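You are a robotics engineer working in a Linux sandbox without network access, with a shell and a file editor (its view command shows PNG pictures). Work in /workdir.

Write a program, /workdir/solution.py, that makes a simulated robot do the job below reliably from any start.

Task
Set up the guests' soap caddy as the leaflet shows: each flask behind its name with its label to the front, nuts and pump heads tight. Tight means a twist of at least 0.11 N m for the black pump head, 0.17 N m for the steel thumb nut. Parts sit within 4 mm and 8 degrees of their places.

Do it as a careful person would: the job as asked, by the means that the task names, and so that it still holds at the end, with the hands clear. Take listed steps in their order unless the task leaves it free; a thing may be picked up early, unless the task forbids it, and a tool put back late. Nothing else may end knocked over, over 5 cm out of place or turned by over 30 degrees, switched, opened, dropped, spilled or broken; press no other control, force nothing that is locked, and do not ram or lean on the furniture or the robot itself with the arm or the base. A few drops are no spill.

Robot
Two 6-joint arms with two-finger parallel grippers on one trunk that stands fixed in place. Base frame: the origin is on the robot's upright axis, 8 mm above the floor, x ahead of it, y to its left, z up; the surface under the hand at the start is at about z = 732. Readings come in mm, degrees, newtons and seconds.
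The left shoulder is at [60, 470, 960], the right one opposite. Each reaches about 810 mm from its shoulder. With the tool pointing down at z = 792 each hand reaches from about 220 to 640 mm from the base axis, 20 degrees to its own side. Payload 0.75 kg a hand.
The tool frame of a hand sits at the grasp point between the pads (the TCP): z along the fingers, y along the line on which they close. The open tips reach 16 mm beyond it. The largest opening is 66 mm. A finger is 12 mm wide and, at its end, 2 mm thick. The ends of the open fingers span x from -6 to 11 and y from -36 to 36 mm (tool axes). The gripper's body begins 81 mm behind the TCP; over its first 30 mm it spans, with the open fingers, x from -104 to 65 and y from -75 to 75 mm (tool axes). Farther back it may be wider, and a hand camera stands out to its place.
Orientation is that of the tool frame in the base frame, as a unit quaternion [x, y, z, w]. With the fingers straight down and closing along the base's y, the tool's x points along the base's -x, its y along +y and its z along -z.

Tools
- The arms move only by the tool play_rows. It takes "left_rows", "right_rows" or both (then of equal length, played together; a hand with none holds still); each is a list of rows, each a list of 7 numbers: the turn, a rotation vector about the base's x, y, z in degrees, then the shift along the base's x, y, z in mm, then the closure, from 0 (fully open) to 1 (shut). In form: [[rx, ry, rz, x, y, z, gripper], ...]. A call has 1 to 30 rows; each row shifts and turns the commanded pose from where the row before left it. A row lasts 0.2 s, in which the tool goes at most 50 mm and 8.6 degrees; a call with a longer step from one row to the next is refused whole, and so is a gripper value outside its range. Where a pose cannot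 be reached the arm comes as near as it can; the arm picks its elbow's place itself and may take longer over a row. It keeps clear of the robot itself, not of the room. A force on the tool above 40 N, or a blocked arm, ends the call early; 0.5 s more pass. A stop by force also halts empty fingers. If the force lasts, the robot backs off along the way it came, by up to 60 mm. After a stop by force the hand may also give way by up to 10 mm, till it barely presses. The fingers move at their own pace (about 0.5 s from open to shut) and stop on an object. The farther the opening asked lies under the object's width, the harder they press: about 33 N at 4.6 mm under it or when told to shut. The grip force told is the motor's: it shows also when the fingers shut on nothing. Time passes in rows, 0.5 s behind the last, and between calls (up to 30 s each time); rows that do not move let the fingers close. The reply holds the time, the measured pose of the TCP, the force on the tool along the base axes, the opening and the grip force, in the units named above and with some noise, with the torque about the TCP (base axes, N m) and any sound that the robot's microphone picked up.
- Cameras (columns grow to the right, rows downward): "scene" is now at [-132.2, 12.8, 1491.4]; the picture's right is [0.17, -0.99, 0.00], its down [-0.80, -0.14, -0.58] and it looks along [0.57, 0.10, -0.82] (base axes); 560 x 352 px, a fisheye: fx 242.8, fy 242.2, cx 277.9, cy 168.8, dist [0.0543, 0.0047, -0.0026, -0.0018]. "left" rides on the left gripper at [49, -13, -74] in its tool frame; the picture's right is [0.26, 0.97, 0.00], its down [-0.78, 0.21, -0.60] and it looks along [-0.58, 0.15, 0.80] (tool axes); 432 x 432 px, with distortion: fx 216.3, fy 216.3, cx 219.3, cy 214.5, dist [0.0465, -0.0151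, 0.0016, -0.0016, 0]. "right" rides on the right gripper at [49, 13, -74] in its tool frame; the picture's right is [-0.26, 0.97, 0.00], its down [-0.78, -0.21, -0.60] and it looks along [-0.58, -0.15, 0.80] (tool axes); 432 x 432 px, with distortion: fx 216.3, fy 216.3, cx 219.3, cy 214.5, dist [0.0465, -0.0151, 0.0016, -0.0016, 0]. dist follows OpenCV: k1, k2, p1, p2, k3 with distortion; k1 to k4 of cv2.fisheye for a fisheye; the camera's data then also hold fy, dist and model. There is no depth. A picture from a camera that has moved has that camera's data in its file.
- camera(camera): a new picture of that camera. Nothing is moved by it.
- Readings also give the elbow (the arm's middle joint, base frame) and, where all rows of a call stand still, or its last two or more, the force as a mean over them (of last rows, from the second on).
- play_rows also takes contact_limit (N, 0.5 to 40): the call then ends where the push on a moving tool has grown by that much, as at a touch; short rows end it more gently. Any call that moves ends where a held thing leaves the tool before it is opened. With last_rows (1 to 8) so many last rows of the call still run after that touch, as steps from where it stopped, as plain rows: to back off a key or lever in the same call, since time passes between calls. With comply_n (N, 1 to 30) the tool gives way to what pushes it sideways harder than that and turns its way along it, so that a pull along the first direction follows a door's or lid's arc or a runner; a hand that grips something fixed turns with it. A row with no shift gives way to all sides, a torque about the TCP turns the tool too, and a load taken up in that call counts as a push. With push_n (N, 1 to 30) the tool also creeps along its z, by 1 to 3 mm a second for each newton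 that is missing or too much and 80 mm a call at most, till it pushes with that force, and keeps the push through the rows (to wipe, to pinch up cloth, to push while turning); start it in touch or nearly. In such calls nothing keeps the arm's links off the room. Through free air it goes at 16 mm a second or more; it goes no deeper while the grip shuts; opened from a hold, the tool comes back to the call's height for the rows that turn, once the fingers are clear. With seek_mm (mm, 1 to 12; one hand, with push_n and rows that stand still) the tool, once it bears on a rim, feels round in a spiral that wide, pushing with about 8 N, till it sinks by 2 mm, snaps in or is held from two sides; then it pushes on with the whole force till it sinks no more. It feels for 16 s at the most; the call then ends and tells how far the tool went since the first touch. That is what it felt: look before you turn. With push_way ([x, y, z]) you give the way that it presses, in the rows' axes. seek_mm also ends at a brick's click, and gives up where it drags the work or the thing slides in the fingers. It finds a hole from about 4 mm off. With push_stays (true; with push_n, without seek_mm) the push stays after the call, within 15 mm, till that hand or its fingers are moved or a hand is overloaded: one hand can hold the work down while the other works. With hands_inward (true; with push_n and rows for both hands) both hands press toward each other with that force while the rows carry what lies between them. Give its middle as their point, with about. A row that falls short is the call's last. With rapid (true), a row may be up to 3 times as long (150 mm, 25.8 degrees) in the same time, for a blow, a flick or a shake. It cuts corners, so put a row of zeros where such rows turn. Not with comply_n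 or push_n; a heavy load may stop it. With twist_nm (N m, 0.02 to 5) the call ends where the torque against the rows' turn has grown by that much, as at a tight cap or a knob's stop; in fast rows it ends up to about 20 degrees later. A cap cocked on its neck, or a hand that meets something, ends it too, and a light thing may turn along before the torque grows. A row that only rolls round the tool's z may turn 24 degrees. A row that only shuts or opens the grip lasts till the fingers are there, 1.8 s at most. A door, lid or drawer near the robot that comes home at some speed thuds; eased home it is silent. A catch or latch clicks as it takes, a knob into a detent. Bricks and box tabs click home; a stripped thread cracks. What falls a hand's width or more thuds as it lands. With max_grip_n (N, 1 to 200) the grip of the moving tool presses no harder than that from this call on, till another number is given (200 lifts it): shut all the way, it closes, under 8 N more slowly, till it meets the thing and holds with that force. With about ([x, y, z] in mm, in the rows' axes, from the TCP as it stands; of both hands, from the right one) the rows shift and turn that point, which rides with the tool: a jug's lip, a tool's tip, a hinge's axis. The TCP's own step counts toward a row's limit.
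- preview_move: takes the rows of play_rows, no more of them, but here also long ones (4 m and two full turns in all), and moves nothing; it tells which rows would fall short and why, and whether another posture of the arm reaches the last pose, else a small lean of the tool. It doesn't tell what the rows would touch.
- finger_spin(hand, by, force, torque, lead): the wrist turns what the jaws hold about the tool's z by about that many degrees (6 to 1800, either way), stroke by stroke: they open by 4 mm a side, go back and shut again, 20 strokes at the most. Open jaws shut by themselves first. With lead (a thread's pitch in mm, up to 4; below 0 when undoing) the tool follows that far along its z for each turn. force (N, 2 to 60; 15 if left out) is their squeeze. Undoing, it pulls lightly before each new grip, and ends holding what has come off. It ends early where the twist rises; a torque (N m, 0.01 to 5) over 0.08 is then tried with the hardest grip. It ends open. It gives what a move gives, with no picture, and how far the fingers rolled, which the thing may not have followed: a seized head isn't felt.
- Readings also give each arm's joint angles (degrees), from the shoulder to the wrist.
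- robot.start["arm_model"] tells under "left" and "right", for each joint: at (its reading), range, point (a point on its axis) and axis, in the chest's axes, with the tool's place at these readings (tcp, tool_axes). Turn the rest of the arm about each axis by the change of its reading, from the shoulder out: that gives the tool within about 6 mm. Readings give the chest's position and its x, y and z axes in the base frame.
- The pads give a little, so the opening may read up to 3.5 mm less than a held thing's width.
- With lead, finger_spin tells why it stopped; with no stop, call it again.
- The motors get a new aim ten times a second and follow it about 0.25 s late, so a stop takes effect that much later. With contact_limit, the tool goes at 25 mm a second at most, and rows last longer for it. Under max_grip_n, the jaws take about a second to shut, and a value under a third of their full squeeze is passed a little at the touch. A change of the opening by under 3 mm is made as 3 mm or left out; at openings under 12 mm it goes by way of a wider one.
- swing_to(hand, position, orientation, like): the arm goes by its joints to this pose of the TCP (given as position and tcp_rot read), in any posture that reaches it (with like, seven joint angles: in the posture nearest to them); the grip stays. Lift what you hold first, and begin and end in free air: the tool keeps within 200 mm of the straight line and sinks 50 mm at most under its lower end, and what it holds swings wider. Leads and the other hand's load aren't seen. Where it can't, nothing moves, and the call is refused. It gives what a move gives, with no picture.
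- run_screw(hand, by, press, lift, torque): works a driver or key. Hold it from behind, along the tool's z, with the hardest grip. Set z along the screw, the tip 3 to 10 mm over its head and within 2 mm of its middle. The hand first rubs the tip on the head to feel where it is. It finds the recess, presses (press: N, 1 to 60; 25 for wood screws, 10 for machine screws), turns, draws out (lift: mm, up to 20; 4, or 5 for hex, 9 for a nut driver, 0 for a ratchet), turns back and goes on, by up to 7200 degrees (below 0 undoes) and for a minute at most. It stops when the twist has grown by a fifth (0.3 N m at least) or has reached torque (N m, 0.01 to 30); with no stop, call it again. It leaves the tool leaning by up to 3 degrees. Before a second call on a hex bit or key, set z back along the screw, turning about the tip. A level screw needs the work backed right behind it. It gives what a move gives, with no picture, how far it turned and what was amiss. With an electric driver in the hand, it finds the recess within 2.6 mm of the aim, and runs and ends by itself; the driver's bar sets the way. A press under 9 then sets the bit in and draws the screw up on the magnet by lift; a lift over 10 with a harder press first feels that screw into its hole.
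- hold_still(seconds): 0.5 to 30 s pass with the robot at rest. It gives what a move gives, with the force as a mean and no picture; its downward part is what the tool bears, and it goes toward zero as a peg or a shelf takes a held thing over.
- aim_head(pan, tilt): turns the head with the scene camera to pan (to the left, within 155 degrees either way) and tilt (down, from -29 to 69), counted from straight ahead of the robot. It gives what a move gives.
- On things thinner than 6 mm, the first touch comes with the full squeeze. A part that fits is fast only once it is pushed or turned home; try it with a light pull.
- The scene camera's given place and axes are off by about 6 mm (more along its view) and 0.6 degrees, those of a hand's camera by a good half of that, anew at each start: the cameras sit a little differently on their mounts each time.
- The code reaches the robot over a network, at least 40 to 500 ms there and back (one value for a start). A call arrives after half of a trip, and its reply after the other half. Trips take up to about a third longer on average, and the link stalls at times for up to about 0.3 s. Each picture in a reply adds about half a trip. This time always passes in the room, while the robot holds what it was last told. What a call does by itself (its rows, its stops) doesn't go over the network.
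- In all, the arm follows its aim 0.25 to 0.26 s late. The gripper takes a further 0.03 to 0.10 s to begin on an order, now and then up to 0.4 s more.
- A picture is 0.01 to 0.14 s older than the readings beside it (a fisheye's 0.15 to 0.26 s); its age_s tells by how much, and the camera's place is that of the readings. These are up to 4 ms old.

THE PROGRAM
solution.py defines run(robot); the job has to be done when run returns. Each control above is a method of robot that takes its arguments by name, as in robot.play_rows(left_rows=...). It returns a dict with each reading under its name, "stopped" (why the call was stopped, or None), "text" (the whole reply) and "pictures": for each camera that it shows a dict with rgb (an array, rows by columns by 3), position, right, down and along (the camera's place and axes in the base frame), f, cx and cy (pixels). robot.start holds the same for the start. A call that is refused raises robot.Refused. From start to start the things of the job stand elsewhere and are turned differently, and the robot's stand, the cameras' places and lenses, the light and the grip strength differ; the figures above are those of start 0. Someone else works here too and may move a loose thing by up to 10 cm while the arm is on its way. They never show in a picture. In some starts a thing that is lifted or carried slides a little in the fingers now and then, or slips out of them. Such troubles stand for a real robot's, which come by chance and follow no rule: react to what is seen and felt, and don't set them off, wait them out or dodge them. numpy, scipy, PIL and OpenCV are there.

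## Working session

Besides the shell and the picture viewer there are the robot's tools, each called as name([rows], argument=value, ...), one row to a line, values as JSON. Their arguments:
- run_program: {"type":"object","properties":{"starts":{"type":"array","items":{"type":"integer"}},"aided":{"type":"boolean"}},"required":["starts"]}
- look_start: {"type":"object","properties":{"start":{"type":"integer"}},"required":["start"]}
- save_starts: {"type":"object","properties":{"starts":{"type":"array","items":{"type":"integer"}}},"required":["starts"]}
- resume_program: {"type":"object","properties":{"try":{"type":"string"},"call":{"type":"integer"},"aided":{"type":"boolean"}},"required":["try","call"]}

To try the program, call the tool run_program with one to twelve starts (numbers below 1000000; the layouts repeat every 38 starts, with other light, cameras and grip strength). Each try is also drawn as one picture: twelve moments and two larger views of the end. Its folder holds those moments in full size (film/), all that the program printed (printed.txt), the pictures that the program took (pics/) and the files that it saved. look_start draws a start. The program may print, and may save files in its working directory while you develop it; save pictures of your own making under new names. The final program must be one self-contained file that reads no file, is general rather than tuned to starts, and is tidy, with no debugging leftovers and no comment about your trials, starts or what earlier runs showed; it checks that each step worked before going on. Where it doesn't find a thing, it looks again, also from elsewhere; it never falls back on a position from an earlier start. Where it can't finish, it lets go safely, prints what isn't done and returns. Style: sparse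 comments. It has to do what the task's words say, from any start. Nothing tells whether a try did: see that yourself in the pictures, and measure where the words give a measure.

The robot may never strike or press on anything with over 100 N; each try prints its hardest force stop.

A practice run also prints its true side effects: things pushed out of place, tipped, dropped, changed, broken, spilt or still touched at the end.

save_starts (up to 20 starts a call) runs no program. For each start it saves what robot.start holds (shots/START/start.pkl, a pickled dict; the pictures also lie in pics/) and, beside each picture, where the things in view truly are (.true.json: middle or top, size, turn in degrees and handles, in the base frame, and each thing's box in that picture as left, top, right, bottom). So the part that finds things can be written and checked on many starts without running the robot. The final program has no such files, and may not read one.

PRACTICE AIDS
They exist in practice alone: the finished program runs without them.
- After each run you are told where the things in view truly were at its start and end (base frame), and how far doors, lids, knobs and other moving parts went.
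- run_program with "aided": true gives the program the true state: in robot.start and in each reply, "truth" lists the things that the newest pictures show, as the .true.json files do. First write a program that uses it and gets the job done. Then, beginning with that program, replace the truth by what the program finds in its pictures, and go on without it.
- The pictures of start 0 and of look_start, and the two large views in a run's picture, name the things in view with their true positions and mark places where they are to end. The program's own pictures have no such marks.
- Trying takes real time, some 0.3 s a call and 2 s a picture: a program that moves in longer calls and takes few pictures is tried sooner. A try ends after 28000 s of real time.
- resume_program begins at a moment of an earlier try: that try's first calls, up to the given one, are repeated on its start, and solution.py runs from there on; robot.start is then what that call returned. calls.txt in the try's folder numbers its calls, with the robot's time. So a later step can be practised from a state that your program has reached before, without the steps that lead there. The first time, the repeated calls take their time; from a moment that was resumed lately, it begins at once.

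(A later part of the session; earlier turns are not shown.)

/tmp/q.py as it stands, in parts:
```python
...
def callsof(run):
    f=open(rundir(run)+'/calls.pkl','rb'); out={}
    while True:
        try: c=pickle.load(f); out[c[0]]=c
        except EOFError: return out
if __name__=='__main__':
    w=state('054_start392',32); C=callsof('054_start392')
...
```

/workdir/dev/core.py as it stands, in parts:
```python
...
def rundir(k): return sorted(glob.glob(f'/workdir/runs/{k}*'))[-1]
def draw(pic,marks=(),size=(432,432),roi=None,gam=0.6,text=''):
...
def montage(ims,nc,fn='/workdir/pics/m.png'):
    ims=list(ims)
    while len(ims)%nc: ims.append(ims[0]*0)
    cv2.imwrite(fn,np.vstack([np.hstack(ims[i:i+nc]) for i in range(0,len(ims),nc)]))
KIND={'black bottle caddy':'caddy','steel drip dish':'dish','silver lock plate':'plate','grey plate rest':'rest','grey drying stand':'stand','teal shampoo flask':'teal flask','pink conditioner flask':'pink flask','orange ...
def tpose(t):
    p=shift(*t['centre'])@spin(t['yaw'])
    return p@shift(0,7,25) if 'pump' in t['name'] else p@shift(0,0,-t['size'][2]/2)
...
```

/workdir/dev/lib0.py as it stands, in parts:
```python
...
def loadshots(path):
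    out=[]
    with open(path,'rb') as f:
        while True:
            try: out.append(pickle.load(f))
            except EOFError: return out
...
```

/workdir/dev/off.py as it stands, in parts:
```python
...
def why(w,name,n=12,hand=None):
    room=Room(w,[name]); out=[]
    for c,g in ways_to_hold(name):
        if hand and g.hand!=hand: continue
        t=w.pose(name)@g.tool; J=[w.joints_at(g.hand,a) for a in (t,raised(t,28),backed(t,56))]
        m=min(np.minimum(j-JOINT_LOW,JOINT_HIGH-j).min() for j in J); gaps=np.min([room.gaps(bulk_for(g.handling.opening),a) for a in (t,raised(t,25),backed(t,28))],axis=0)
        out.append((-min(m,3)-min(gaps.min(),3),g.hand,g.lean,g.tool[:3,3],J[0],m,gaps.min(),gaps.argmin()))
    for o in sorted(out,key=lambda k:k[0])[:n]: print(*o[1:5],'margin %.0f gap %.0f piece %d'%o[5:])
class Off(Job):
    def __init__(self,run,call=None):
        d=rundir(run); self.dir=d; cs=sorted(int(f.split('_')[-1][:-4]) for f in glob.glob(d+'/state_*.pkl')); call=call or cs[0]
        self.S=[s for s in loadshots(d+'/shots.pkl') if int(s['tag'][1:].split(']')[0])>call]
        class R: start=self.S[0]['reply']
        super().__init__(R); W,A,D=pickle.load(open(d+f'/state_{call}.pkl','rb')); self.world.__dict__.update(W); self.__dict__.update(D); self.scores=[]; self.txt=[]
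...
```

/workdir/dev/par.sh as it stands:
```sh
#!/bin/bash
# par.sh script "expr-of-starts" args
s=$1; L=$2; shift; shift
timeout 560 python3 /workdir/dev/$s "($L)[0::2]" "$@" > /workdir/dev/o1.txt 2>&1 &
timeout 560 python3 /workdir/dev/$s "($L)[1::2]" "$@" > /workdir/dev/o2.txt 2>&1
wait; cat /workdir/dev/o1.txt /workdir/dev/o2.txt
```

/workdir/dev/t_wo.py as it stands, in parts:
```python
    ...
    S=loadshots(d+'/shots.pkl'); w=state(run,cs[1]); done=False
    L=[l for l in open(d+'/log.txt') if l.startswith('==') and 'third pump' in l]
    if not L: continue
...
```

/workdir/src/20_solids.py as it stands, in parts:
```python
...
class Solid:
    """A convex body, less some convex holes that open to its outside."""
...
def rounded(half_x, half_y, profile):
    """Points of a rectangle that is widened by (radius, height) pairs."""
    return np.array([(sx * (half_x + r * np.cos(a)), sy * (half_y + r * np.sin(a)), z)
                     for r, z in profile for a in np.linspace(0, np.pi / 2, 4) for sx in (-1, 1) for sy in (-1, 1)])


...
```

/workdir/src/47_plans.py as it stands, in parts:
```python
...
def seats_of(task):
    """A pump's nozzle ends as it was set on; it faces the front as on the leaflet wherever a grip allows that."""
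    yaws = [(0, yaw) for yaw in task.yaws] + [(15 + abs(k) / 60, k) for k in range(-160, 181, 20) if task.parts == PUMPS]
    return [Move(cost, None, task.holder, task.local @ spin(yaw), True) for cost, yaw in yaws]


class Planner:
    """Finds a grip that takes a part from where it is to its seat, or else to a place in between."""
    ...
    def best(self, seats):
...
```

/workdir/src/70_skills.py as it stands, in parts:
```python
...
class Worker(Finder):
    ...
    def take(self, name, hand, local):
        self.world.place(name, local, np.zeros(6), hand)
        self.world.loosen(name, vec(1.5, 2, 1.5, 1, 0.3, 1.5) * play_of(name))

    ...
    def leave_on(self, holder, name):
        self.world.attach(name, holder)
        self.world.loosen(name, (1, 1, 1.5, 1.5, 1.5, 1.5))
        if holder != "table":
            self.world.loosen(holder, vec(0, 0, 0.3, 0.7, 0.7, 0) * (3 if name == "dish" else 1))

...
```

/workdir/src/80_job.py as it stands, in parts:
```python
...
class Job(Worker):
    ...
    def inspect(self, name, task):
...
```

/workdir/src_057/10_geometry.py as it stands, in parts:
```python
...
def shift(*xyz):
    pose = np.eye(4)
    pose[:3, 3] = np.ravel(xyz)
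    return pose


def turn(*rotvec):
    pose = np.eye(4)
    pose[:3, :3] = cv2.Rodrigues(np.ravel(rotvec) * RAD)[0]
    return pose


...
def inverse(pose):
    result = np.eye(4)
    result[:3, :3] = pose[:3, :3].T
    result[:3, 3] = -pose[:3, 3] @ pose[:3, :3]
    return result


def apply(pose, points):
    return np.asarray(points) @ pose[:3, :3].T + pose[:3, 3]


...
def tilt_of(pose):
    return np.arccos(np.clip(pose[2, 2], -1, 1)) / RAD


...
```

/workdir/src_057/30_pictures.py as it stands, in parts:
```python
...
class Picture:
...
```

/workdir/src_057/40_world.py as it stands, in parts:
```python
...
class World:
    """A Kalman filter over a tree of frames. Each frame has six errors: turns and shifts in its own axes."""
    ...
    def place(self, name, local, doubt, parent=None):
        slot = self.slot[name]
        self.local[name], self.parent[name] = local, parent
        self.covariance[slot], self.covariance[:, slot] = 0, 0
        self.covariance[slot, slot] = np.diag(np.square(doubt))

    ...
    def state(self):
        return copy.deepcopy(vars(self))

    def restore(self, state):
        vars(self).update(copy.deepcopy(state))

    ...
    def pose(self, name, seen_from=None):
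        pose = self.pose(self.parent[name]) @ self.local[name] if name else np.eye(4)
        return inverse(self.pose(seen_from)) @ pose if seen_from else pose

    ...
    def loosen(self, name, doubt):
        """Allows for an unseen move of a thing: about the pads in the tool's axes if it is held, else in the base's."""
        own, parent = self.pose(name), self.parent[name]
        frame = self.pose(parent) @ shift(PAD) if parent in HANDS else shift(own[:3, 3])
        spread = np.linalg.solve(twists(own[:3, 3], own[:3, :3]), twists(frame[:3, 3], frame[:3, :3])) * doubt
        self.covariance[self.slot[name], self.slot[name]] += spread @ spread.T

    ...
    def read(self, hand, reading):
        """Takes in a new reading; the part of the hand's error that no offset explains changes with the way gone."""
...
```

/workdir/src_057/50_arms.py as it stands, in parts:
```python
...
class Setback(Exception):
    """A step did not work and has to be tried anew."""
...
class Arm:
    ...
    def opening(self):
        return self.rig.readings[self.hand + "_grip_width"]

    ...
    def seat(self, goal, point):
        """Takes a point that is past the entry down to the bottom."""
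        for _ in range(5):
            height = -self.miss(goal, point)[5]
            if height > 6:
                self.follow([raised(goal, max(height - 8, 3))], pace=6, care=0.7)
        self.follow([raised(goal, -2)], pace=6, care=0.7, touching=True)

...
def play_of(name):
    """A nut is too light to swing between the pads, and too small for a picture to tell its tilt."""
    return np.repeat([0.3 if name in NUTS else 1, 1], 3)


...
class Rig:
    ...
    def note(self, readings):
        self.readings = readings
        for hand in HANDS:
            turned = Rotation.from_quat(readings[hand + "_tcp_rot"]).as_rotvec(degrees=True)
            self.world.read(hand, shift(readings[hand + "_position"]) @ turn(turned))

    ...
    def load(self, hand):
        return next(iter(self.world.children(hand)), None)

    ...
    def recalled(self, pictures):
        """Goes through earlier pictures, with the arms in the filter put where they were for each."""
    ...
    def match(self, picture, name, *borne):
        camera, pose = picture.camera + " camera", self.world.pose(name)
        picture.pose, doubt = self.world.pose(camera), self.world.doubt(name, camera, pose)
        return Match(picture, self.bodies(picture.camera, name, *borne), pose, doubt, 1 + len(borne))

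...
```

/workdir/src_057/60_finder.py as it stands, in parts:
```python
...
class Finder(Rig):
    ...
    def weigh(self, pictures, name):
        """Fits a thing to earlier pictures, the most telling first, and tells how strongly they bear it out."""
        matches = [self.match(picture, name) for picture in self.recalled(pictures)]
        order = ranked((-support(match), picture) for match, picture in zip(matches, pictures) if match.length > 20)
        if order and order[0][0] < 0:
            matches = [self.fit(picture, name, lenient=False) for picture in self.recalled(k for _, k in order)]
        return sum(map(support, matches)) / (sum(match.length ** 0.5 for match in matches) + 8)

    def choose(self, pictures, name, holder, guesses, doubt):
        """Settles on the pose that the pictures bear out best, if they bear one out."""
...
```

View /workdir/pics/m.png

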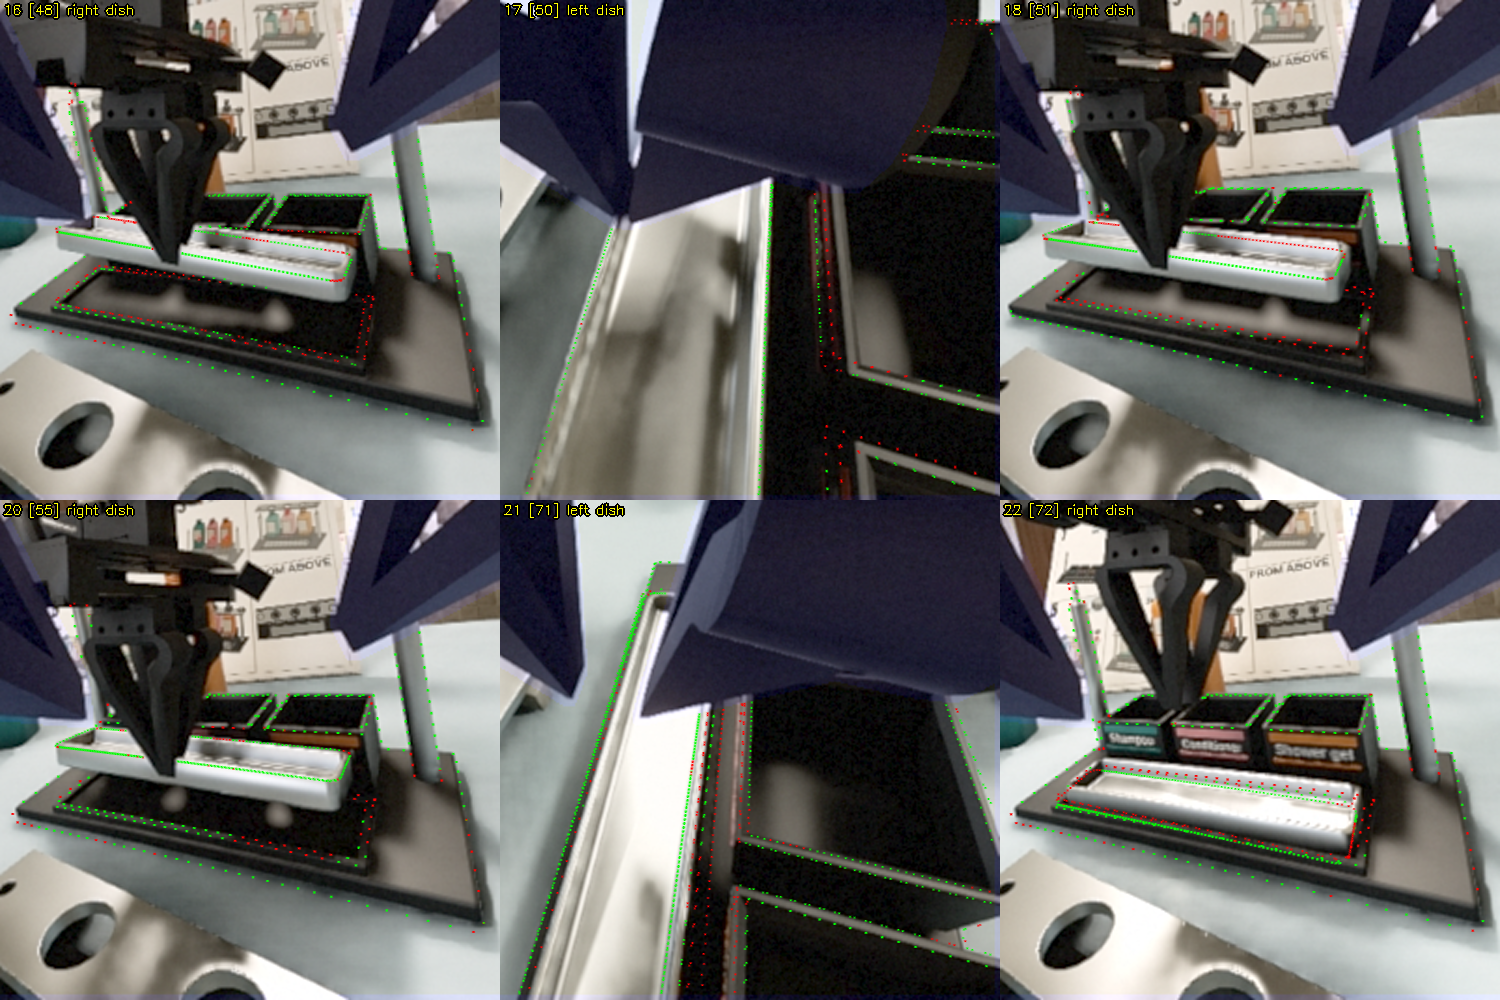

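```bash
cd /workdir/dev; cat q.py | head -20; cat > t_dish3.py <<'E'
from off import *
from q import callsof
import variants_d
def rel(job,s):
    T=s['truth'] or []; C=[tpose(t) for t in T if 'bottle caddy' in t['name']]; D=[t for t in T if 'dish' in t['name']]
    if not(C and D): return None
    p=job.world.pose('dish','caddy'); return np.r_[apply(p,(0,0,6.9))-apply(inverse(C[0]),D[0]['centre']),tilt_of(p)-D[0]['tilt']]
def prepare(run):
    f=f'/tmp/dish_{run}.pkl'
    if os.path.exists(f): return pickle.load(open(f,'rb'))
    d=rundir(run); L=open(d+'/log.txt').read().split('\n'); i=next(k for k,l in enumerate(L) if 'left dish [' in l and l.startswith('  ['))
    end=int(L[i].split('[')[1].split(']')[0]); j=max(k for k in range(i) if L[k].startswith('== ')); begin=int(L[j].split('[')[1].split(']')[0])
    if not os.path.exists(d+f'/state_{begin}.pkl'): return None
    S=[s for s in loadshots(d+'/shots.pkl') if begin<int(s['tag'][1:].split(']')[0])<=end]
    st=pickle.load(open(d+f'/state_{begin}.pkl','rb')); w=World(); w.__dict__.update(copy.deepcopy(st[0]))
    grip=Planner(w,'dish',None,st[2].get('shunned',[])).best(seats_of(STEPS[0][0])).grip; h=grip.hand
    if f'{h} lean {grip.lean} ' not in L[j]: return None
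    C=[c for c in loadshots(d+'/calls.pkl') if begin<c[0]<=end]; shut=next(c for c in C if c[3][h+'_grip_width']<5)
    out=(st,S,grip,shut); pickle.dump(out,open(f,'wb')); return out
class Rep(Job):
    def __init__(self,st,S):
        class R: start=S[0]['reply']
        super().__init__(R); self.world.__dict__.update(copy.deepcopy(st[0])); self.__dict__.update(copy.deepcopy(st[2])); self.ims=[]
    def snap(self,camera):
        s=self.cur if not isinstance(self.cur,list) else self.cur.pop(0)
        self.note(s['reply']); self.shot=s
        return Picture(camera,s['pic'],self.readings)
    def look(self,camera,names):
        p,M=super().look(camera,names); self.M=M
        if SHOW: mk=[(m.outline.pixels,m.agreement) for k,m in M.items() if m.length and k=='dish']; self.ims.append(draw(p,mk,(400,400),mk[0][0] if mk else None,text=f"{self.shot['n']}"))
        return p,M
    def trace(self,*a): pass
    def tried(self,name,v): self.scores=getattr(self,'scores',[])+[round(100*v)]
    def close_ups(self,*a): raise Setback('closeups')
SHOW=len(sys.argv)>3
def replay(run):
    r=prepare(run)
    if not r: return
    st,S,grip,shut=r; job=Rep(st,S); w=job.world; h=grip.hand; last=None; sc=[]; rest=[]
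    for s in S:
        n=int(s['tag'][1:].split(']')[0]); job.cur=s
        if n<shut[0]: job.note(s['reply']); w.loosen('dish',(0,0,.5,1,1,0)); job.see(h,'dish')
        elif s['reply'][h+'_grip_width']<5:
            if w.parent['dish']!=h:
                job.note(shut[3]); job.grips[h]=grip; miss=apply(inverse(w.pose(h))@w.pose('dish')@grip.tool,PAD)-PAD; job.take('dish',h,shift(miss*vec(1,0,1))@inverse(grip.tool))
            job.note(s['reply'])
            if s['hand']==h: w.loosen('dish',vec(0.2,0.7,0.2,0.4,0.05,0.6)*play_of('dish'))
            job.see(s['hand'],'dish'); e=rel(job,s); last=e if e is not None else last; sc.append((s['hand']!=h,job.M['dish'].score))
        else: rest.append(s)
    job.leave_on('caddy','dish'); return job,last,sc,rest
if __name__=='__main__':
    variants_d.use(sys.argv[2]); E=[]; F=[]
    for run in eval(sys.argv[1]):
        r=replay(run)
        if not r: continue
        job,last,sc,rest=r; job.cur=list(rest); job.note(rest[0]['reply'])
        try: job.inspect('dish',STEPS[0][0]); res='ok'
        except Setback as e: res=str(e)[-12:]
        f=rel(job,rest[-1]); E.append(last); sc=np.array(sc)
        print(run[:3]+run[-4:],last,'%.2f %.2f'%(sc[sc[:,0]==0,1].min(),sc[sc[:,0]==1,1].min(initial=1)),res,f,getattr(job,'scores',''),flush=True)
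        if SHOW: montage(job.ims[4:],4)
    print('rms',np.sqrt(np.mean(np.square(E),0)),'mean',np.mean(E,0))
E
cat > variants_d.py <<'E'
from core import *
RUNS=[d.split('/')[-1] for d in sorted(glob.glob('/workdir/runs/05[47]_*')+glob.glob('/workdir/runs/062_*'))]
def use(v):
    if v=='wall': SHAPES['dish'][1]=Solid(rounded(80,13,[(3,0),(4.95,2),(4.95,13.3)]),'table')
    if v=='one': SHAPES['dish'][:]=[Solid(rounded(80,13,[(3,0),(5,2),(5,13.5)]),'table',top='steel')]
E
./par.sh t_dish3.py "variants_d.RUNS" base
```

```text
from off import *
def callsof(run):
    f=open(rundir(run)+'/calls.pkl','rb'); out={}
    while True:
        try: c=pickle.load(f); out[c[0]]=c
        except EOFError: return out
if __name__=='__main__':
    w=state('054_start392',32); C=callsof('054_start392')
    for n in (66,67,70):
        t=C[n][4]['left']; print(n,t[:3,3],joints_for('left',t)); c=inverse(w.pose('caddy'))
        print('tool in caddy\n',(c@t)[:3].round(2).tolist()); 
        print('post tops in tool',apply(inverse(t)@w.pose('caddy'),[(x,ROW,z) for x in POSTS for z in (146,131)]))
        for k in w.things():
            if k!='dish':
                P=apply(inverse(t)@w.pose(k),POINTS[k]); B=bulk_for(2.2); d=(B.planes[...,:3]@P.T+B.planes[...,3:]).max(1); print(k,d.min(1).round(0),P[d.min(0).argmin()])
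        F=arm_frames('left',joints_for('left',t)); print([f[:3,3].round() for f in F])
        print({k:w.pose(k)[:3,3].round() for k in w.things()})
        break
054t391 [-0.6 -4.2 -4.5  6.1] 0.83 0.67 ok [-0.1 -1.8 -0.9  1.4] [0.33, 0.33]
054t393 [-1.  -0.4 -2.5 -3.4] 0.82 0.52 ok [-1.  -0.2  0.8  1.2] [0.33, 0.34]
054t395 [ 3.5 -0.4 -0.4  0.3] 0.79 0.43 ok [-0.5 -0.4 -0.5  0.5] [0.33, 0.33]
057t386 [-0.6  1.6 -1.8 -7.2] 0.77 0.46 ok [0.5 0.3 0.1 0.4] [0.32, 0.31]
057t395 [ 5.6 -0.5 -1.1 -0.4] 0.51 0.38 ok [ 0.5  0.2 -0.4  0.3] [0.32, 0.32]
057t412 [-1.  -0.4 -1.1 -7.5] 0.75 0.51 ok [0.3 0.2 0.1 0.6] [0.33, 0.33]
057t415 [ 1.6  0.3 -0.8  1.5] 0.83 0.47 ok [-0.6 -0.9 -0.8  1.2] [0.33, 0.33]
062t402 [ 0.2  3.2 -2.9 -2.3] 0.79 0.64 ot sit right [ 0.1 -4.7 -5.2  1.7] [0.31, 0.31]
062t406 [-0.  -0.8 -0.6  2.3] 0.80 0.75 ok [-0.3  0.4  0.   0.6] [0.33, 0.33]
062t408 [ 0.2 -0.6 -0.1 -0.6] 0.72 0.68 ok [ 0.3  0.1 -0.5  0.3] [0.36, 0.36]
062t413 [-1.4 -0.1 -3.7 -5.4] 0.84 0.68 ok [ 1.8 -1.5  0.5  1.6] [0.33, 0.33]
rms [2.1 1.7 2.3 4.3] mean [ 0.6 -0.2 -1.8 -1.5]
054t392 [ 0.8  0.5 -9.7  8.4] 0.64 0.49 ot sit right [ 2.  -0.2 -1.9  4.5] [0.34, 0.33]
054t394 [ 0.1 -0.  -1.4 -2.3] 0.77 0.46 ok [ 0.3 -1.2  1.   1. ] [0.34, 0.34]
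054t396 [-1.5  0.6 -3.1 -3.9] 0.82 0.44 ok [-1.  -0.5  1.6  2.3] [0.32, 0.32]
057t387 [-1.5 -2.1  1.8  2.8] 0.78 0.37 ok [-0.2  0.2 -0.1  1.1] [0.33, 0.33]
057t397 [-1.   1.  -1.8 -0.6] 0.78 0.66 ok [ 1.4 -1.2  1.3  2. ] [0.26, 0.26]
057t413 [-0.9 -0.5 -3.4 -4.6] 0.83 0.67 ok [-0.3 -1.9 -2.1  1.6] [0.34, 0.34]
062t403 [-0.9  2.6 -0.7 -1.7] 0.58 0.59 ok [-0.7 -0.7  1.6  1.1] [0.31, 0.31]
062t405 [-0.7  0.2 -1.8  3.5] 0.73 0.57 ok [ 0.2  0.8 -2.4  1.8] [0.34, 0.34]
062t409 [-1.4 -0.5  0.8  3.3] 0.77 0.25 ok [-1.2 -0.4  0.1  0.8] [0.34, 0.35]
062t411 [-1.8  5.5 -3.  -2.6] 0.83 0.67 ok [-0.1 -0.9 -1.5  0.7] [0.34, 0.34]
062t414 [ -6.2   0.7 -10.  -10. ] 0.74 0.50 ok [-9.4 -0.9 -2.   0.4] [0.33, 0.33]
rms [2.2 2.  4.6 4.8] mean [-1.4  0.7 -3.  -0.7]
```

```bash
cd /workdir/dev; sed -i 's/job=Rep(st,S); w=job.world;/job=Rep(st,S); job.scores=[]; w=job.world;/' t_dish3.py; ./par.sh t_dish3.py "variants_d.RUNS" one;  ./par.sh t_dish3.py "variants_d.RUNS" wall | grep 'rms\|sit\|clos'
```

```text
054t391 [ 0.2 -2.  -0.7 -3.9] 0.83 0.56 ok [ 0.  -1.4 -0.9  0.6] []
054t393 [-0.8  0.9  0.8 -1.7] 0.81 0.55 ok [-0.8 -0.6  0.1  1. ] []
054t395 [ 3.7 -0.9 -0.   0.6] 0.75 0.48 ok [-0.3 -0.4 -0.5  0.6] []
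057t386 [-0.7 -2.   1.   3.1] 0.60 0.43 ok [0.7 0.3 0.1 0.5] []
057t395 [ 3.  -0.6 -0.6 -0.1] 0.59 0.47 ok [ 0.6  0.3 -0.5  0.3] []
057t412 [ 1.4 -1.4 -0.4 -1.1] 0.75 0.49 ok [0.3 0.2 0.1 0.8] []
057t415 [-0.1  0.5 -1.2 -0.2] 0.83 0.49 ok [-0.1 -1.  -0.9  1.3] []
062t402 [ 0.8  0.6  0.  -0.8] 0.66 0.58 ok [-0.8 -3.7 -2.4  0.2] []
062t406 [ 0.7 -0.6  0.4  1.2] 0.80 0.66 ok [-0.2  0.3  0.3  0.6] []
062t408 [ 0.3 -0.6  0.2 -0.2] 0.76 0.55 ok [ 0.4  0.1 -0.4  0.4] []
062t413 [-1.7 -0.3 -2.3 -2.7] 0.84 0.65 ok [ 0.8 -3.5 -0.6  2.3] []
rms [1.6 1.1 0.9 1.9] mean [ 0.6 -0.6 -0.3 -0.5]
054t392 [-0.2  0.5 -0.1  2. ] 0.83 0.44 ot sit right [ 2.3 -0.2 -2.1  4.5] []
054t394 [ 0.4 -0.5  0.9  0.1] 0.78 0.61 ot sit right [ 2.7 -1.3  1.3  2. ] []
054t396 [-2.3  0.5 -0.7 -0.1] 0.82 0.46 ok [-1.9 -1.   1.7  2.3] []
057t387 [-0.  -0.1 -1.5  0.8] 0.81 0.51 ok [ 0.2 -0.  -1.1  0.5] []
057t397 [-1.3  0.9 -0.6 -2.1] 0.77 0.69 ot sit right [ 4.2 -0.8  3.8  2.2] []
057t413 [-0.8 -0.7 -2.  -1.6] 0.83 0.67 ok [-0.6 -1.1 -1.6  0.9] []
062t403 [-1.3  1.5  0.2 -0.2] 0.69 0.62 ok [-1.6 -3.8 -2.2  0.5] []
062t405 [-0.7  0.2 -1.7  2.7] 0.72 0.60 ok [ 0.2  0.8 -2.4  1.8] []
062t409 [-0.2 -0.2 -0.2  1.1] 0.80 0.44 ok [-0.8 -0.3 -0.2  1.1] []
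062t411 [-0.6  0.4 -2.2 -2.7] 0.83 0.68 ok [-0.  -1.2 -1.4  0.6] []
062t414 [ 0.1  1.5 -2.  -0.2] 0.75 0.47 ok [-9.5 -1.1 -1.9 -0. ] []
rms [1.  0.8 1.3 1.6] mean [-0.6  0.4 -0.9  0. ]
rms [1.5 1.8 1.8 2.5] mean [ 0.3 -0.4 -1.1 -0.5]
054t392 [-0.5  0.5  1.1  6.6] 0.66 0.23 ot sit right [ 2.4 -0.2 -1.8  4.6] []
rms [1.  0.9 1.7 3.1] mean [-0.4  0.4 -1.1 -0.1]
```

```bash
cd /workdir/dev; cat > t_dish4.py <<'E'
import sys; sys.argv+=['s']
from t_dish3 import *
variants_d.use(sys.argv[2]); ims=[]
for run in eval(sys.argv[1]):
    job,last,sc,rest=replay(run); job.cur=list(rest); job.note(rest[0]['reply']); job.ims=[]
    try: job.inspect('dish',STEPS[0][0])
    except Setback as e: pass
    ims+=job.ims[:2]
montage(ims,4)
E
timeout 300 python3 t_dish4.py "['062_start402','062_start403','057_start397','054_start394','062_start413','054_start392']" one
```

```text
(no output)
```

View /workdir/pics/m.png

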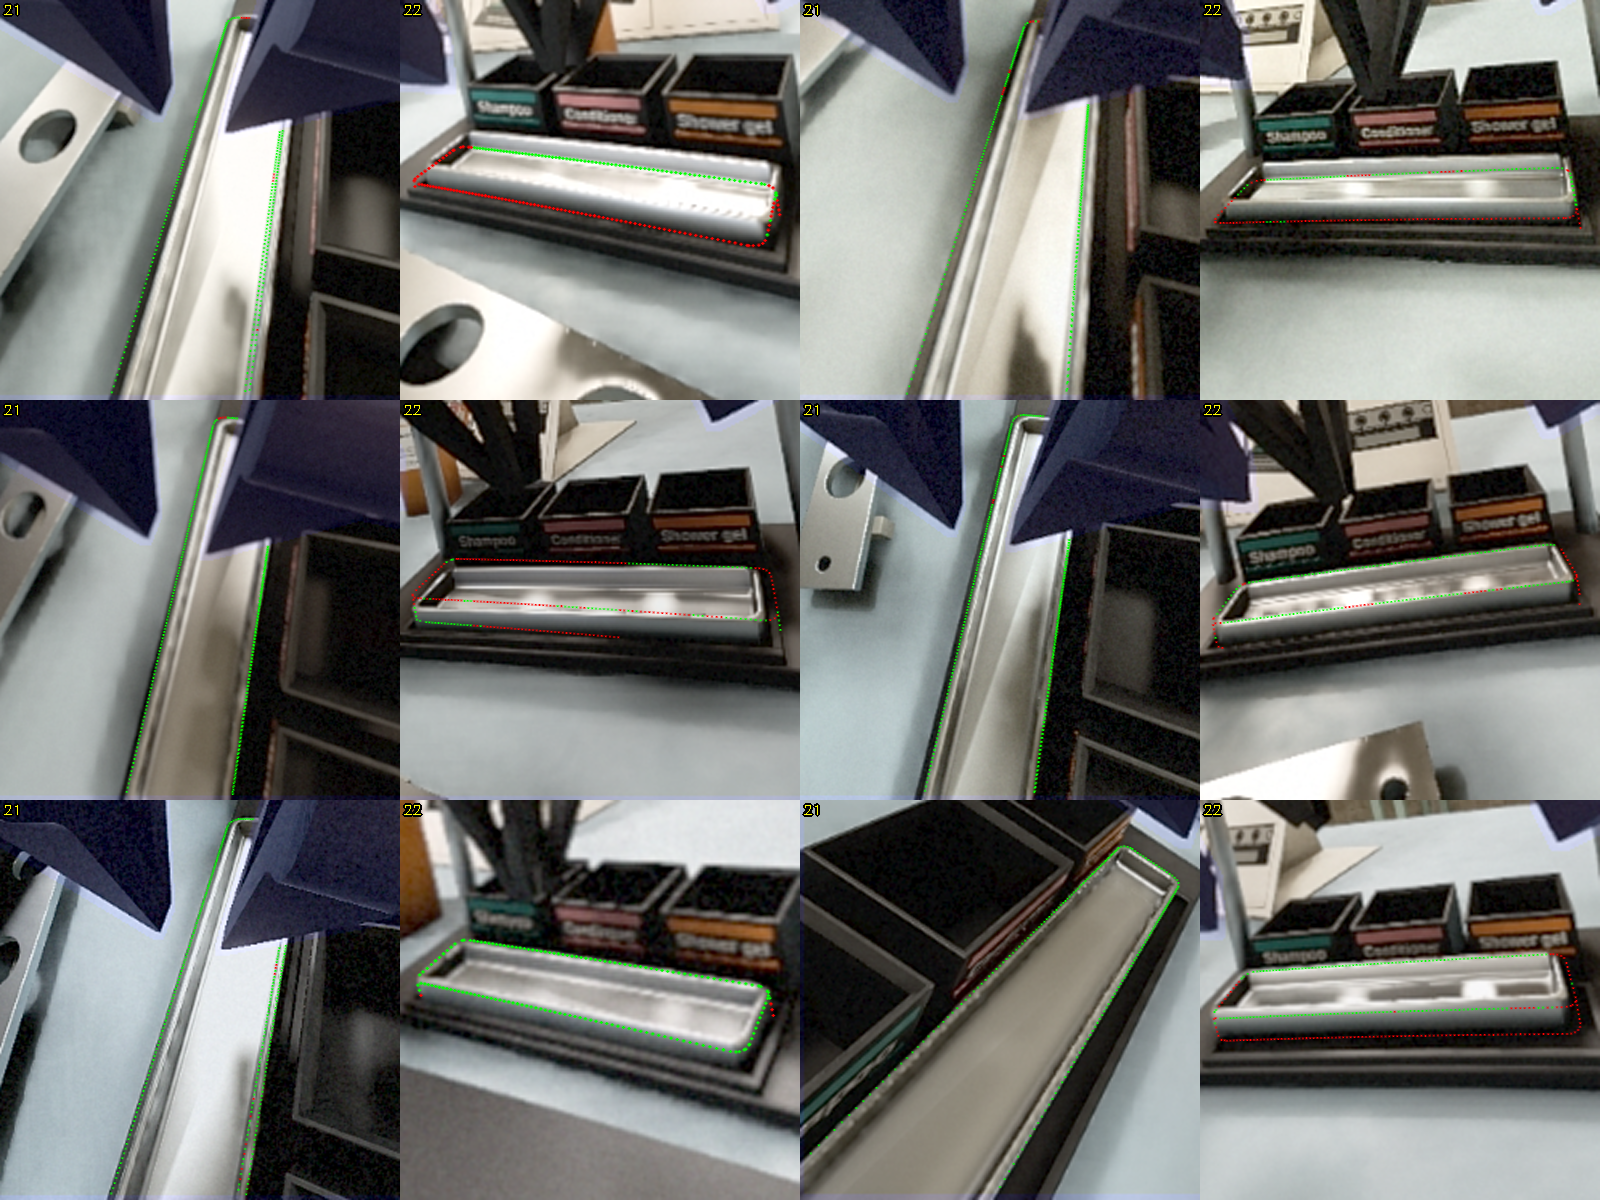

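```bash
cd /workdir/dev; cat > t_dish5.py <<'E'
from t_dish3 import *
variants_d.use(sys.argv[2])
H={'in':np.eye(4)}
for k in (3,7,11): 
    for s in (1,-1):
        H[f'x{s*k}']=shift(s*k,0,2.75)@turn(0,-1.9*s,0)
        if k<11: H[f'y{s*k}']=shift(0,s*(k+1),2.75)@turn(9*s,0,0)
for run in eval(sys.argv[1]):
    r=replay(run)
    if not r: continue
    job,last,sc,rest=r; job.cur=list(rest); w=job.world; seat=STEPS[0][0].local
    w.place('dish',seat,(1,1,2,1.5,1.5,1.5),'caddy')
    pics=[job.look(s['hand'],[k for k in('caddy','stand') if k in w.local])[0] for s in rest[:2]]
    st=w.state(); out={}; each={}
    for k,g in H.items():
        w.place('dish',seat@g,(.5,.2,.6,1,1,.3),'caddy'); each[k]=[job.match(p,'dish').score for p in job.recalled(pics)]; out[k]=job.weigh(pics,'dish'); w.restore(st)
    o=sorted((k for k in out if k!='in'),key=lambda k:-out[k])
    print(run[:3]+run[-4:],'in %.0f'%(100*out['in']),np.round(np.array(each['in'])*100),' '.join(f'{k}:{100*out[k]:.0f}{np.round(np.array(each[k])*100)}' for k in o[:2]),'margin %.0f'%(100*(out['in']-out[o[0]])),flush=True)
E
./par.sh t_dish5.py "variants_d.RUNS" one
```

```text
054t391 in 23 [59. 78.] x7:15[55. 59.] x-3:15[58. 66.] margin 8
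054t393 in 31 [81. 74.] x-3:22[80. 55.] y3:22[50. 62.] margin 9
054t395 in 32 [83. 72.] x-3:28[81. 58.] x-7:23[80. 53.] margin 5
057t386 in 35 [84. 78.] x-3:31[76. 71.] x-7:27[70. 67.] margin 3
057t395 in 28 [80. 67.] x-3:24[75. 62.] x-7:21[75. 58.] margin 4
057t412 in 34 [81. 78.] x-3:30[76. 66.] x-11:25[75. 58.] margin 4
057t415 in 33 [82. 73.] y-3:15[75. 39.] x3:14[78. 33.] margin 19
062t402 in 17 [59. 76.] x3:17[61. 69.] x7:17[60. 69.] margin -1
062t406 in 34 [84. 77.] x-3:28[82. 68.] x-7:27[82. 67.] margin 5
062t408 in 30 [71. 78.] x3:22[79. 63.] x-3:22[64. 60.] margin 8
062t413 in 28 [59. 78.] y3:27[74. 45.] y-3:16[81. 63.] margin 1
054t392 in 2 [48. 37.] y7:16[77. 42.] y-7:5[49. 35.] margin -14
054t394 in 27 [74. 67.] y-3:22[73. 43.] x-7:21[74. 58.] margin 5
054t396 in 20 [61. 65.] x-3:18[65. 62.] x-7:17[65. 61.] margin 2
057t387 in 27 [77. 65.] y-3:16[61. 60.] x-3:14[70. 41.] margin 12
057t397 in 26 [70. 78.] x-3:27[77. 70.] x-7:25[78. 69.] margin -0
057t413 in 31 [79. 78.] x-3:18[60. 62.] x-7:17[61. 61.] margin 13
062t403 in 25 [69. 69.] x3:15[65. 68.] x-7:13[55. 58.] margin 10
062t405 in 28 [82. 68.] y-3:23[76. 50.] y3:15[79. 30.] margin 5
062t409 in 31 [83. 70.] x-3:24[75. 55.] x-11:19[74. 51.] margin 7
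062t411 in 33 [78. 81.] x-7:14[71. 43.] x-3:14[71. 43.] margin 19
062t414 in 23 [81. 59.] x11:23[82. 64.] x7:23[82. 65.] margin -0
```

```bash
cd /workdir/dev; cat >> variants_d.py <<'E'
    if v=='two':
        use('one'); TONES[FINISHES.index('steel'),0]=0.51
E
./par.sh t_dish5.py "variants_d.RUNS" two; ./par.sh t_dish3.py "variants_d.RUNS" two | grep 'rms\|sit\|clos\|414'
```

```text
054t391 in 14 [57. 78.] x-11:18[60. 63.] x-7:11[60. 67.] margin -5
054t393 in 31 [80. 74.] x-3:20[71. 55.] x3:16[66. 50.] margin 11
054t395 in 32 [83. 72.] x-3:27[77. 58.] x-7:22[76. 58.] margin 5
057t386 in 34 [83. 79.] x-11:25[71. 66.] x-7:25[70. 67.] margin 10
057t395 in 28 [78. 67.] x-3:23[70. 62.] x-7:23[69. 55.] margin 4
057t412 in 35 [83. 78.] x-3:28[72. 69.] x-7:24[71. 59.] margin 6
057t415 in 34 [83. 75.] y-3:15[70. 44.] x-3:13[73. 28.] margin 19
062t402 in 20 [58. 76.] x3:14[46. 69.] x7:14[44. 68.] margin 6
062t406 in 33 [83. 77.] x-3:27[76. 68.] x3:25[80. 69.] margin 6
062t408 in 29 [69. 78.] x3:24[74. 63.] x-3:17[60. 60.] margin 5
062t413 in 31 [79. 78.] x-11:19[70. 57.] x-3:15[64. 60.] margin 13
054t392 in 2 [50. 39.] y7:16[76. 42.] y-7:-3[36. 35.] margin -14
054t394 in 28 [77. 66.] x3:21[66. 65.] y7:19[58. 33.] margin 8
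054t396 in 22 [64. 65.] x-3:18[30. 63.] x-7:15[52. 60.] margin 4
057t387 in 28 [78. 65.] y-3:17[62. 59.] y7:16[70. 43.] margin 11
057t397 in 35 [82. 78.] x-3:26[75. 71.] x-7:24[76. 70.] margin 9
057t413 in 30 [78. 78.] x-7:19[65. 61.] x-11:19[68. 55.] margin 10
062t403 in 30 [78. 75.] x-3:20[60. 62.] x-11:16[63. 57.] margin 10
062t405 in 29 [82. 70.] y-3:24[76. 50.] y3:16[80. 30.] margin 5
062t409 in 31 [83. 71.] x-3:22[68. 55.] y7:18[77. 51.] margin 10
062t411 in 20 [74. 82.] x-3:10[56. 43.] x-7:9[57. 44.] margin 10
062t414 in 22 [78. 58.] x11:23[78. 67.] x7:22[77. 65.] margin -1
rms [1.6 1.1 1.1 2. ] mean [ 0.6 -0.6 -0.4 -0.6]
054t392 [-0.2  0.4 -0.   2. ] 0.81 0.44 ot sit right [ 2.5 -0.2 -2.1  4.5] []
062t414 [ 0.1  1.4 -2.  -0.1] 0.75 0.48 ok [-9.3 -1.1 -2.2 -0. ] []
rms [1.1 1.8 1.5 1.5] mean [-0.8  0.8 -1.  -0. ]
```

```bash
cd /workdir/dev; cat > t_dish6.py <<'E'
from t_dish3 import *
variants_d.use(sys.argv[2])
for run in eval(sys.argv[1]):
    r=replay(run)
    if not r: continue
    job,last,sc,rest=r; w=job.world; seat=STEPS[0][0].local; st=w.state(); out=[]
    rest=sorted(rest[:2],key=lambda s:-norm(w.pose('dish',s['hand'])[:3,3]))
    for g in (np.eye(4),shift(8,0,0)@turn(0,1,0),shift(-8,0,0)@turn(0,-1,0),shift(0,3,0)@turn(-6,0,0)):
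        w.restore(st); job.cur=list(rest); w.place('dish',seat@g,(2,.8,1.5,6,1.5,1.2),'caddy')
        for s in rest: job.see(s['hand'],'dish')
        out.append(rel(job,rest[0]))
    print(run[:3]+run[-4:],*out,flush=True)
E
./par.sh t_dish6.py "variants_d.RUNS" two | sed -E 's/  +/ /g'
```

```text
054t391 [-0.2 -0.5 -1.3 3.1] [ 0. -0.6 -1.3 3.2] [-0.4 -0.6 -1.2 3.1] [-0.1 -0.7 -0.6 0.4]
054t393 [-0.9 -0.2 -0.8 3.5] [-1.3 -0.4 -1.2 3.8] [-0.9 0. -0.6 3.6] [-0.8 1.4 -1.3 1.7]
054t395 [-0.3 -0.4 -0.8 0.8] [ 1.7 -0.3 -0.9 0.9] [-0.4 -0.4 -0.8 0.8] [ 1.6 -0.3 -1.1 0.7]
057t386 [0.7 0.2 0. 0.8] [0.6 0.2 0.1 0.8] [0.6 0.2 0.1 0.8] [ 0.8 2.9 -0.8 1. ]
057t395 [ 0.5 0.2 -0.7 0.6] [ 2.3 0.3 -0.8 0.5] [ 0.5 0.2 -0.7 0.5] [ 0.8 0.2 -0.7 0.1]
057t412 [ 0.9 0.3 -0.1 1.9] [ 0.9 0.3 -0.2 2. ] [ 0.8 0.2 -0.1 1.9] [ 0.6 5.6 -1.1 7.9]
057t415 [ 0.7 -0.5 -2.2 2.3] [ 0.7 -0.5 -2.2 2.3] [ 0.5 -0.4 -2.2 2.3] [ 0.9 -0.7 -2.2 2.2]
062t402 [1.1 0.3 0.2 0.5] [1.1 0.3 0.2 0.5] [-3.5 0.3 0.1 0.5] [-4.7 5.8 -1.5 6.1]
062t406 [0.1 0.2 0.2 0.9] [0.1 0.2 0.2 0.9] [-3.8 0.2 0.1 1. ] [ 0.7 5.8 0.6 12.1]
062t408 [ 0.6 -0. -0.4 0.7] [ 0.5 0. -0.5 0.7] [ 0.5 0. -0.5 0.6] [ 2.4 -0.1 2.1 8.4]
062t413 [ 0.2 -0.8 -1. 2.7] [ 0.3 -0.8 -1. 2.7] [-5. -2.5 -0.2 3.9] [-7. 2.8 -1.3 1.4]
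054t392 [ -0.1 -11.2 -4.1 3. ] [11.4 -5. -7.1 3.2] [ 2.9 -0.5 -2.9 0.6] [11. -0.8 -6.9 7. ]
054t394 [-0. -0.8 0.6 1.1] [ 2.5 -1. 0.7 1.2] [-0.1 -0.9 0.6 0.9] [-2.1 -1.5 -2.3 4.1]
054t396 [-1.6 0.4 -0.7 1.5] [-1.6 0.8 -0.4 1.2] [-2.2 0.5 -0.2 1.2] [-2.7 6.2 -0.4 10.1]
057t387 [ 0.1 0.2 -2.2 2.7] [ 0.2 0.2 -2.2 2.7] [ 0.4 -0. -1.8 1.2] [ 0.1 -0.1 1.8 12.7]
057t397 [-0.3 1.3 -1.1 1.5] [-0.6 1.4 -1.3 1.5] [-0.7 -0.4 -0.4 0.8] [-0.9 4.6 0.4 11.1]
057t413 [-0.1 -0.8 -1.6 1.9] [-0. -0.8 -1.5 1.9] [-6.6 -0.3 -1.5 3.4] [-7.5 3.7 -1.7 1.5]
062t403 [-1.1 0.2 -0.3 0.7] [-1.2 0.2 -0.2 0.8] [-1.2 0.2 -0.3 0.6] [-1.3 0.5 -0.5 0.2]
062t405 [-0.5 0.7 -2.5 3.9] [-0.5 0.8 -2.5 4.1] [-0.6 0.8 -2.5 4.4] [-1. 5.1 -2. 9. ]
062t409 [-0.7 -0.4 -0.3 1.7] [-0.8 -0.4 -0.2 1.7] [-0.7 -0.3 0.2 1.4] [-0.5 -0.3 -0.5 1.6]
062t411 [ 1. -0.3 -0.7 1.3] [-0.2 -0.6 -1.7 1. ] [-9.7 4.9 -3.9 1.6] [-1.3 4.5 -2.3 3.2]
062t414 [ 0.4 -0.8 -1.3 2. ] [ 0.6 -0.8 -1.3 2. ] [-3.4 -0. -1.6 2.7] [-2.3 1.1 -0.1 1.1]
```

```bash
cd /workdir/dev; cat > t_dish6.py <<'E'
from t_dish3 import *
variants_d.use(sys.argv[2])
for run in eval(sys.argv[1]):
    r=replay(run)
    if not r: continue
    job,last,sc,rest=r; w=job.world; seat=STEPS[0][0].local; st=w.state(); out=[]
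    rest=sorted(rest[:2],key=lambda s:-norm(w.pose('dish',s['hand'])[:3,3]))
    for g in (np.eye(4),inverse(shift(0,4,2.75)@turn(9,0,0)),inverse(shift(0,-4,2.75)@turn(-9,0,0)),shift(-4,-4,-5.5)):
        w.restore(st); job.cur=list(rest); w.place('dish',seat@g,(1,.8,1.5,6,1.2,1),'caddy'); q=[]
        for s in rest: job.see(s['hand'],'dish'); q.append(round(100*job.M['dish'].score))
        p=inverse(seat@g)@w.local['dish']; out.append(f'{q} {tilt_of(p):.0f}d {norm(p[:2,3]):.1f} {p[2,3]:.1f} |')
    print(run[:3]+run[-4:],*out,flush=True)
E
./par.sh t_dish6.py "variants_d.RUNS" two | sed -E 's/  +/ /g'
```

```text
054t391 [79, 82] 3d 1.9 -1.1 | [68, 77] 5d 3.4 -3.0 | [79, 82] 5d 1.8 1.0 | [59, 64] 4d 3.9 -3.7 |
054t393 [79, 56] 3d 0.8 -0.6 | [56, 83] 2d 1.5 -2.0 | [77, 52] 4d 3.4 1.8 | [75, 57] 3d 6.6 5.6 |
054t395 [75, 83] 1d 0.9 -0.7 | [46, 64] 3d 3.5 -1.7 | [58, 35] 5d 1.2 -1.2 | [65, 72] 3d 9.9 -1.8 |
057t386 [79, 81] 1d 0.5 0.2 | [67, 62] 4d 3.2 -2.0 | [79, 41] 6d 1.3 -0.2 | [65, 67] 3d 4.8 -1.5 |
057t395 [70, 79] 1d 1.4 -0.5 | [45, 44] 2d 4.7 -3.2 | [43, 78] 2d 2.2 0.9 | [65, 72] 4d 9.5 -1.9 |
057t412 [78, 82] 2d 1.8 0.0 | [56, 67] 5d 2.8 -2.7 | [81, 82] 6d 3.6 2.7 | [47, 72] 2d 1.8 -4.0 |
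057t415 [77, 80] 2d 1.7 -2.1 | [53, 39] 1d 0.2 -4.0 | [56, 66] 2d 2.5 -1.1 | [78, 80] 2d 7.3 3.3 |
062t402 [75, 49] 0d 2.5 0.3 | [67, 82] 4d 3.4 -1.4 | [77, 39] 6d 2.3 -1.3 | [66, 62] 5d 13.2 -0.6 |
062t406 [76, 82] 1d 1.4 0.3 | [63, 73] 4d 4.2 -3.1 | [76, 34] 6d 0.8 -0.2 | [66, 64] 3d 2.8 -1.6 |
062t408 [77, 68] 1d 1.4 -0.4 | [48, 54] 3d 4.6 -1.4 | [65, 64] 7d 2.7 2.2 | [59, 43] 2d 11.5 -1.9 |
062t413 [80, 55] 2d 1.6 -0.9 | [69, 57] 4d 1.5 -1.3 | [80, 80] 6d 2.2 1.7 | [47, 79] 5d 1.9 0.5 |
054t392 [41, 51] 3d 13.0 -1.9 | [46, 37] 0d 4.4 4.6 | [49, 80] 2d 9.7 4.5 | [44, 39] 2d 7.4 -3.8 |
054t394 [66, 73] 1d 1.6 0.7 | [60, 75] 2d 2.8 -2.5 | [72, 71] 5d 1.8 2.5 | [68, 65] 4d 0.7 -1.3 |
054t396 [66, 68] 1d 1.8 -0.5 | [44, 35] 1d 3.1 -1.1 | [65, 30] 5d 2.0 -0.6 | [69, 65] 4d 1.9 -1.4 |
057t387 [71, 78] 2d 2.0 -2.0 | [54, 38] 3d 1.0 -0.5 | [73, 81] 5d 2.4 0.2 | [58, 19] 3d 1.5 -0.6 |
057t397 [78, 81] 1d 0.8 -0.3 | [70, 77] 5d 2.0 -2.5 | [81, 38] 6d 1.8 -1.6 | [57, 73] 3d 2.3 -2.2 |
057t413 [80, 63] 2d 2.0 -1.5 | [71, 82] 4d 3.4 -1.5 | [79, 74] 5d 2.3 1.0 | [49, 73] 3d 2.7 0.8 |
062t403 [69, 77] 1d 1.6 -0.2 | [62, 83] 4d 2.7 -1.5 | [53, 83] 5d 0.4 0.2 | [62, 58] 4d 4.4 -0.2 |
062t405 [70, 82] 3d 0.2 -2.2 | [59, 76] 1d 1.8 3.1 | [70, 81] 4d 1.2 -0.1 | [69, 77] 3d 3.9 2.8 |
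062t409 [71, 81] 2d 1.5 -0.2 | [49, 58] 1d 7.3 -3.6 | [62, 81] 2d 2.1 1.2 | [66, 76] 4d 1.8 -2.1 |
062t411 [81, 61] 1d 2.4 -0.5 | [70, 78] 5d 1.7 -1.9 | [80, 80] 6d 1.7 -0.7 | [45, 7] 3d 2.8 0.6 |
062t414 [72, 62] 4d 9.9 0.8 | [64, 80] 2d 4.7 0.0 | [74, 38] 3d 5.1 -0.1 | [33, 82] 2d 8.6 2.4 |
```

```bash
cd /workdir/dev; cat > t_dish6.py <<'E'
from t_dish3 import *
variants_d.use(sys.argv[2])
G=[np.eye(4)]+[shift(0,y,2.75)@turn(9*np.sign(y),0,0) for y in (-8,-4,4,8)]+[shift(x,0,2.75)@turn(0,-1.9*np.sign(x),0) for x in (-14,-7,7,14)]
for run in eval(sys.argv[1]):
    r=replay(run)
    if not r: continue
    job,last,sc,rest=r; w=job.world; seat=STEPS[0][0].local; out=[]
    rest=sorted(rest[:2],key=lambda s:-norm(w.pose('dish',s['hand'])[:3,3])); job.cur=list(rest)
    w.place('dish',seat,(1,1,2,1.5,1.5,1.5),'caddy')
    pics=[job.look(s['hand'],[k for k in('caddy','stand') if k in w.local])[0] for s in rest[:2]]; st=w.state()
    for P in (pics[:1],pics):
      for g in (np.eye(4),inverse(shift(1,3,2.75)@turn(9,0,0)),inverse(shift(-1,-3,2.75)@turn(-9,0,0)),inverse(shift(5,1,2.75)@turn(0,-2,0)),inverse(shift(-5,-1,2.75)@turn(0,2,0))):
        w.restore(st); job.scores=[]; ok=job.choose(P,'dish','caddy',[seat@g@k for k in G],(.4,.4,.6,1.2,1.2,.4)); s=np.array(job.scores[:9])
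        if not ok: out.append('  NO'); continue
        p=inverse(seat@g)@w.local['dish']; good=tilt_of(p)<5 and norm(p[:2,3])<3.5 and p[2,3]<3
        out.append(f'{s[0]-s[1:].max():3d}'+('+' if good else '-'))
      out.append('||')
    print(run[:3]+run[-4:],*out,flush=True)
E
./par.sh t_dish6.py "variants_d.RUNS" two
```

```text
054t391   6+ -27-  -2-  -6-   0- ||  13+ -14-   3-   3-  -1- ||
054t393  12+ -19-   0-  -7-  -3- ||  11+  -4- -21-  -5-  -4- ||
054t395   4+ -26- -21-  -6- -10- ||   6+ -17- -15- -15-  -1- ||
057t386   4+ -16- -21- -30-  -7- ||   5+ -12- -11- -10-   0- ||
057t395   3+ -23- -18-  -2-  -2- ||   2+ -14- -13- -19-   2- ||
057t412   4+ -24-  -6-  -1-  -4+ ||   8+ -19- -26-  -9-   0+ ||
057t415   8- -16- -15-  -7-   7+ ||  18+ -25- -13- -11-  -3- ||
062t402   3+  -6- -24- -33-   1- ||   4+   2+  -5- -15-  -9- ||
062t406   4+ -10- -20- -29-   0- ||   6+ -15- -12-  -4-   1- ||
062t408   7+ -22- -17- -13-  -4- ||   2+ -17-  -8-  -7-   3+ ||
062t413   5+  -7-  -7-  -2-  -6- ||   9+  -4- -12-   1+  -5- ||
054t392   NO   NO   NO   NO   NO || -13-   NO   NO   NO   NO ||
054t394   2+  -7-  -7- -29- -11- ||   5+  -2- -27- -12- -10- ||
054t396   4+  -8- -11-  -9-  -4- ||   3+   0+  -7-  -7-  -5- ||
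057t387   3+ -25-  -7-  -5-   3- ||   4+ -15-  -3+  -7-   2- ||
057t397   5+ -25- -23-  -6-  -8- ||   6+ -15- -25-  -5-  -5- ||
057t413   5+  -5-  -4-  -7-   1+ ||   7+  -2-  -2+  -2-  -2+ ||
062t403   8+ -12- -18- -31- -10- ||   7+  -2- -23- -11- -20- ||
062t405  10-   5-  -2-  -3-   2- ||   4+  -4-   1+  -4-   1- ||
062t409   4+  -8-  -7- -22- -26- ||   8+ -19-  -5- -17-  -5- ||
062t411  17+ -29- -13-   0-  -5- ||  12+ -11-  -4-  11+   9+ ||
062t414  -2-   NO  -1- -27-  -2- ||   1-   2+ -14- -13-  -8- ||
```

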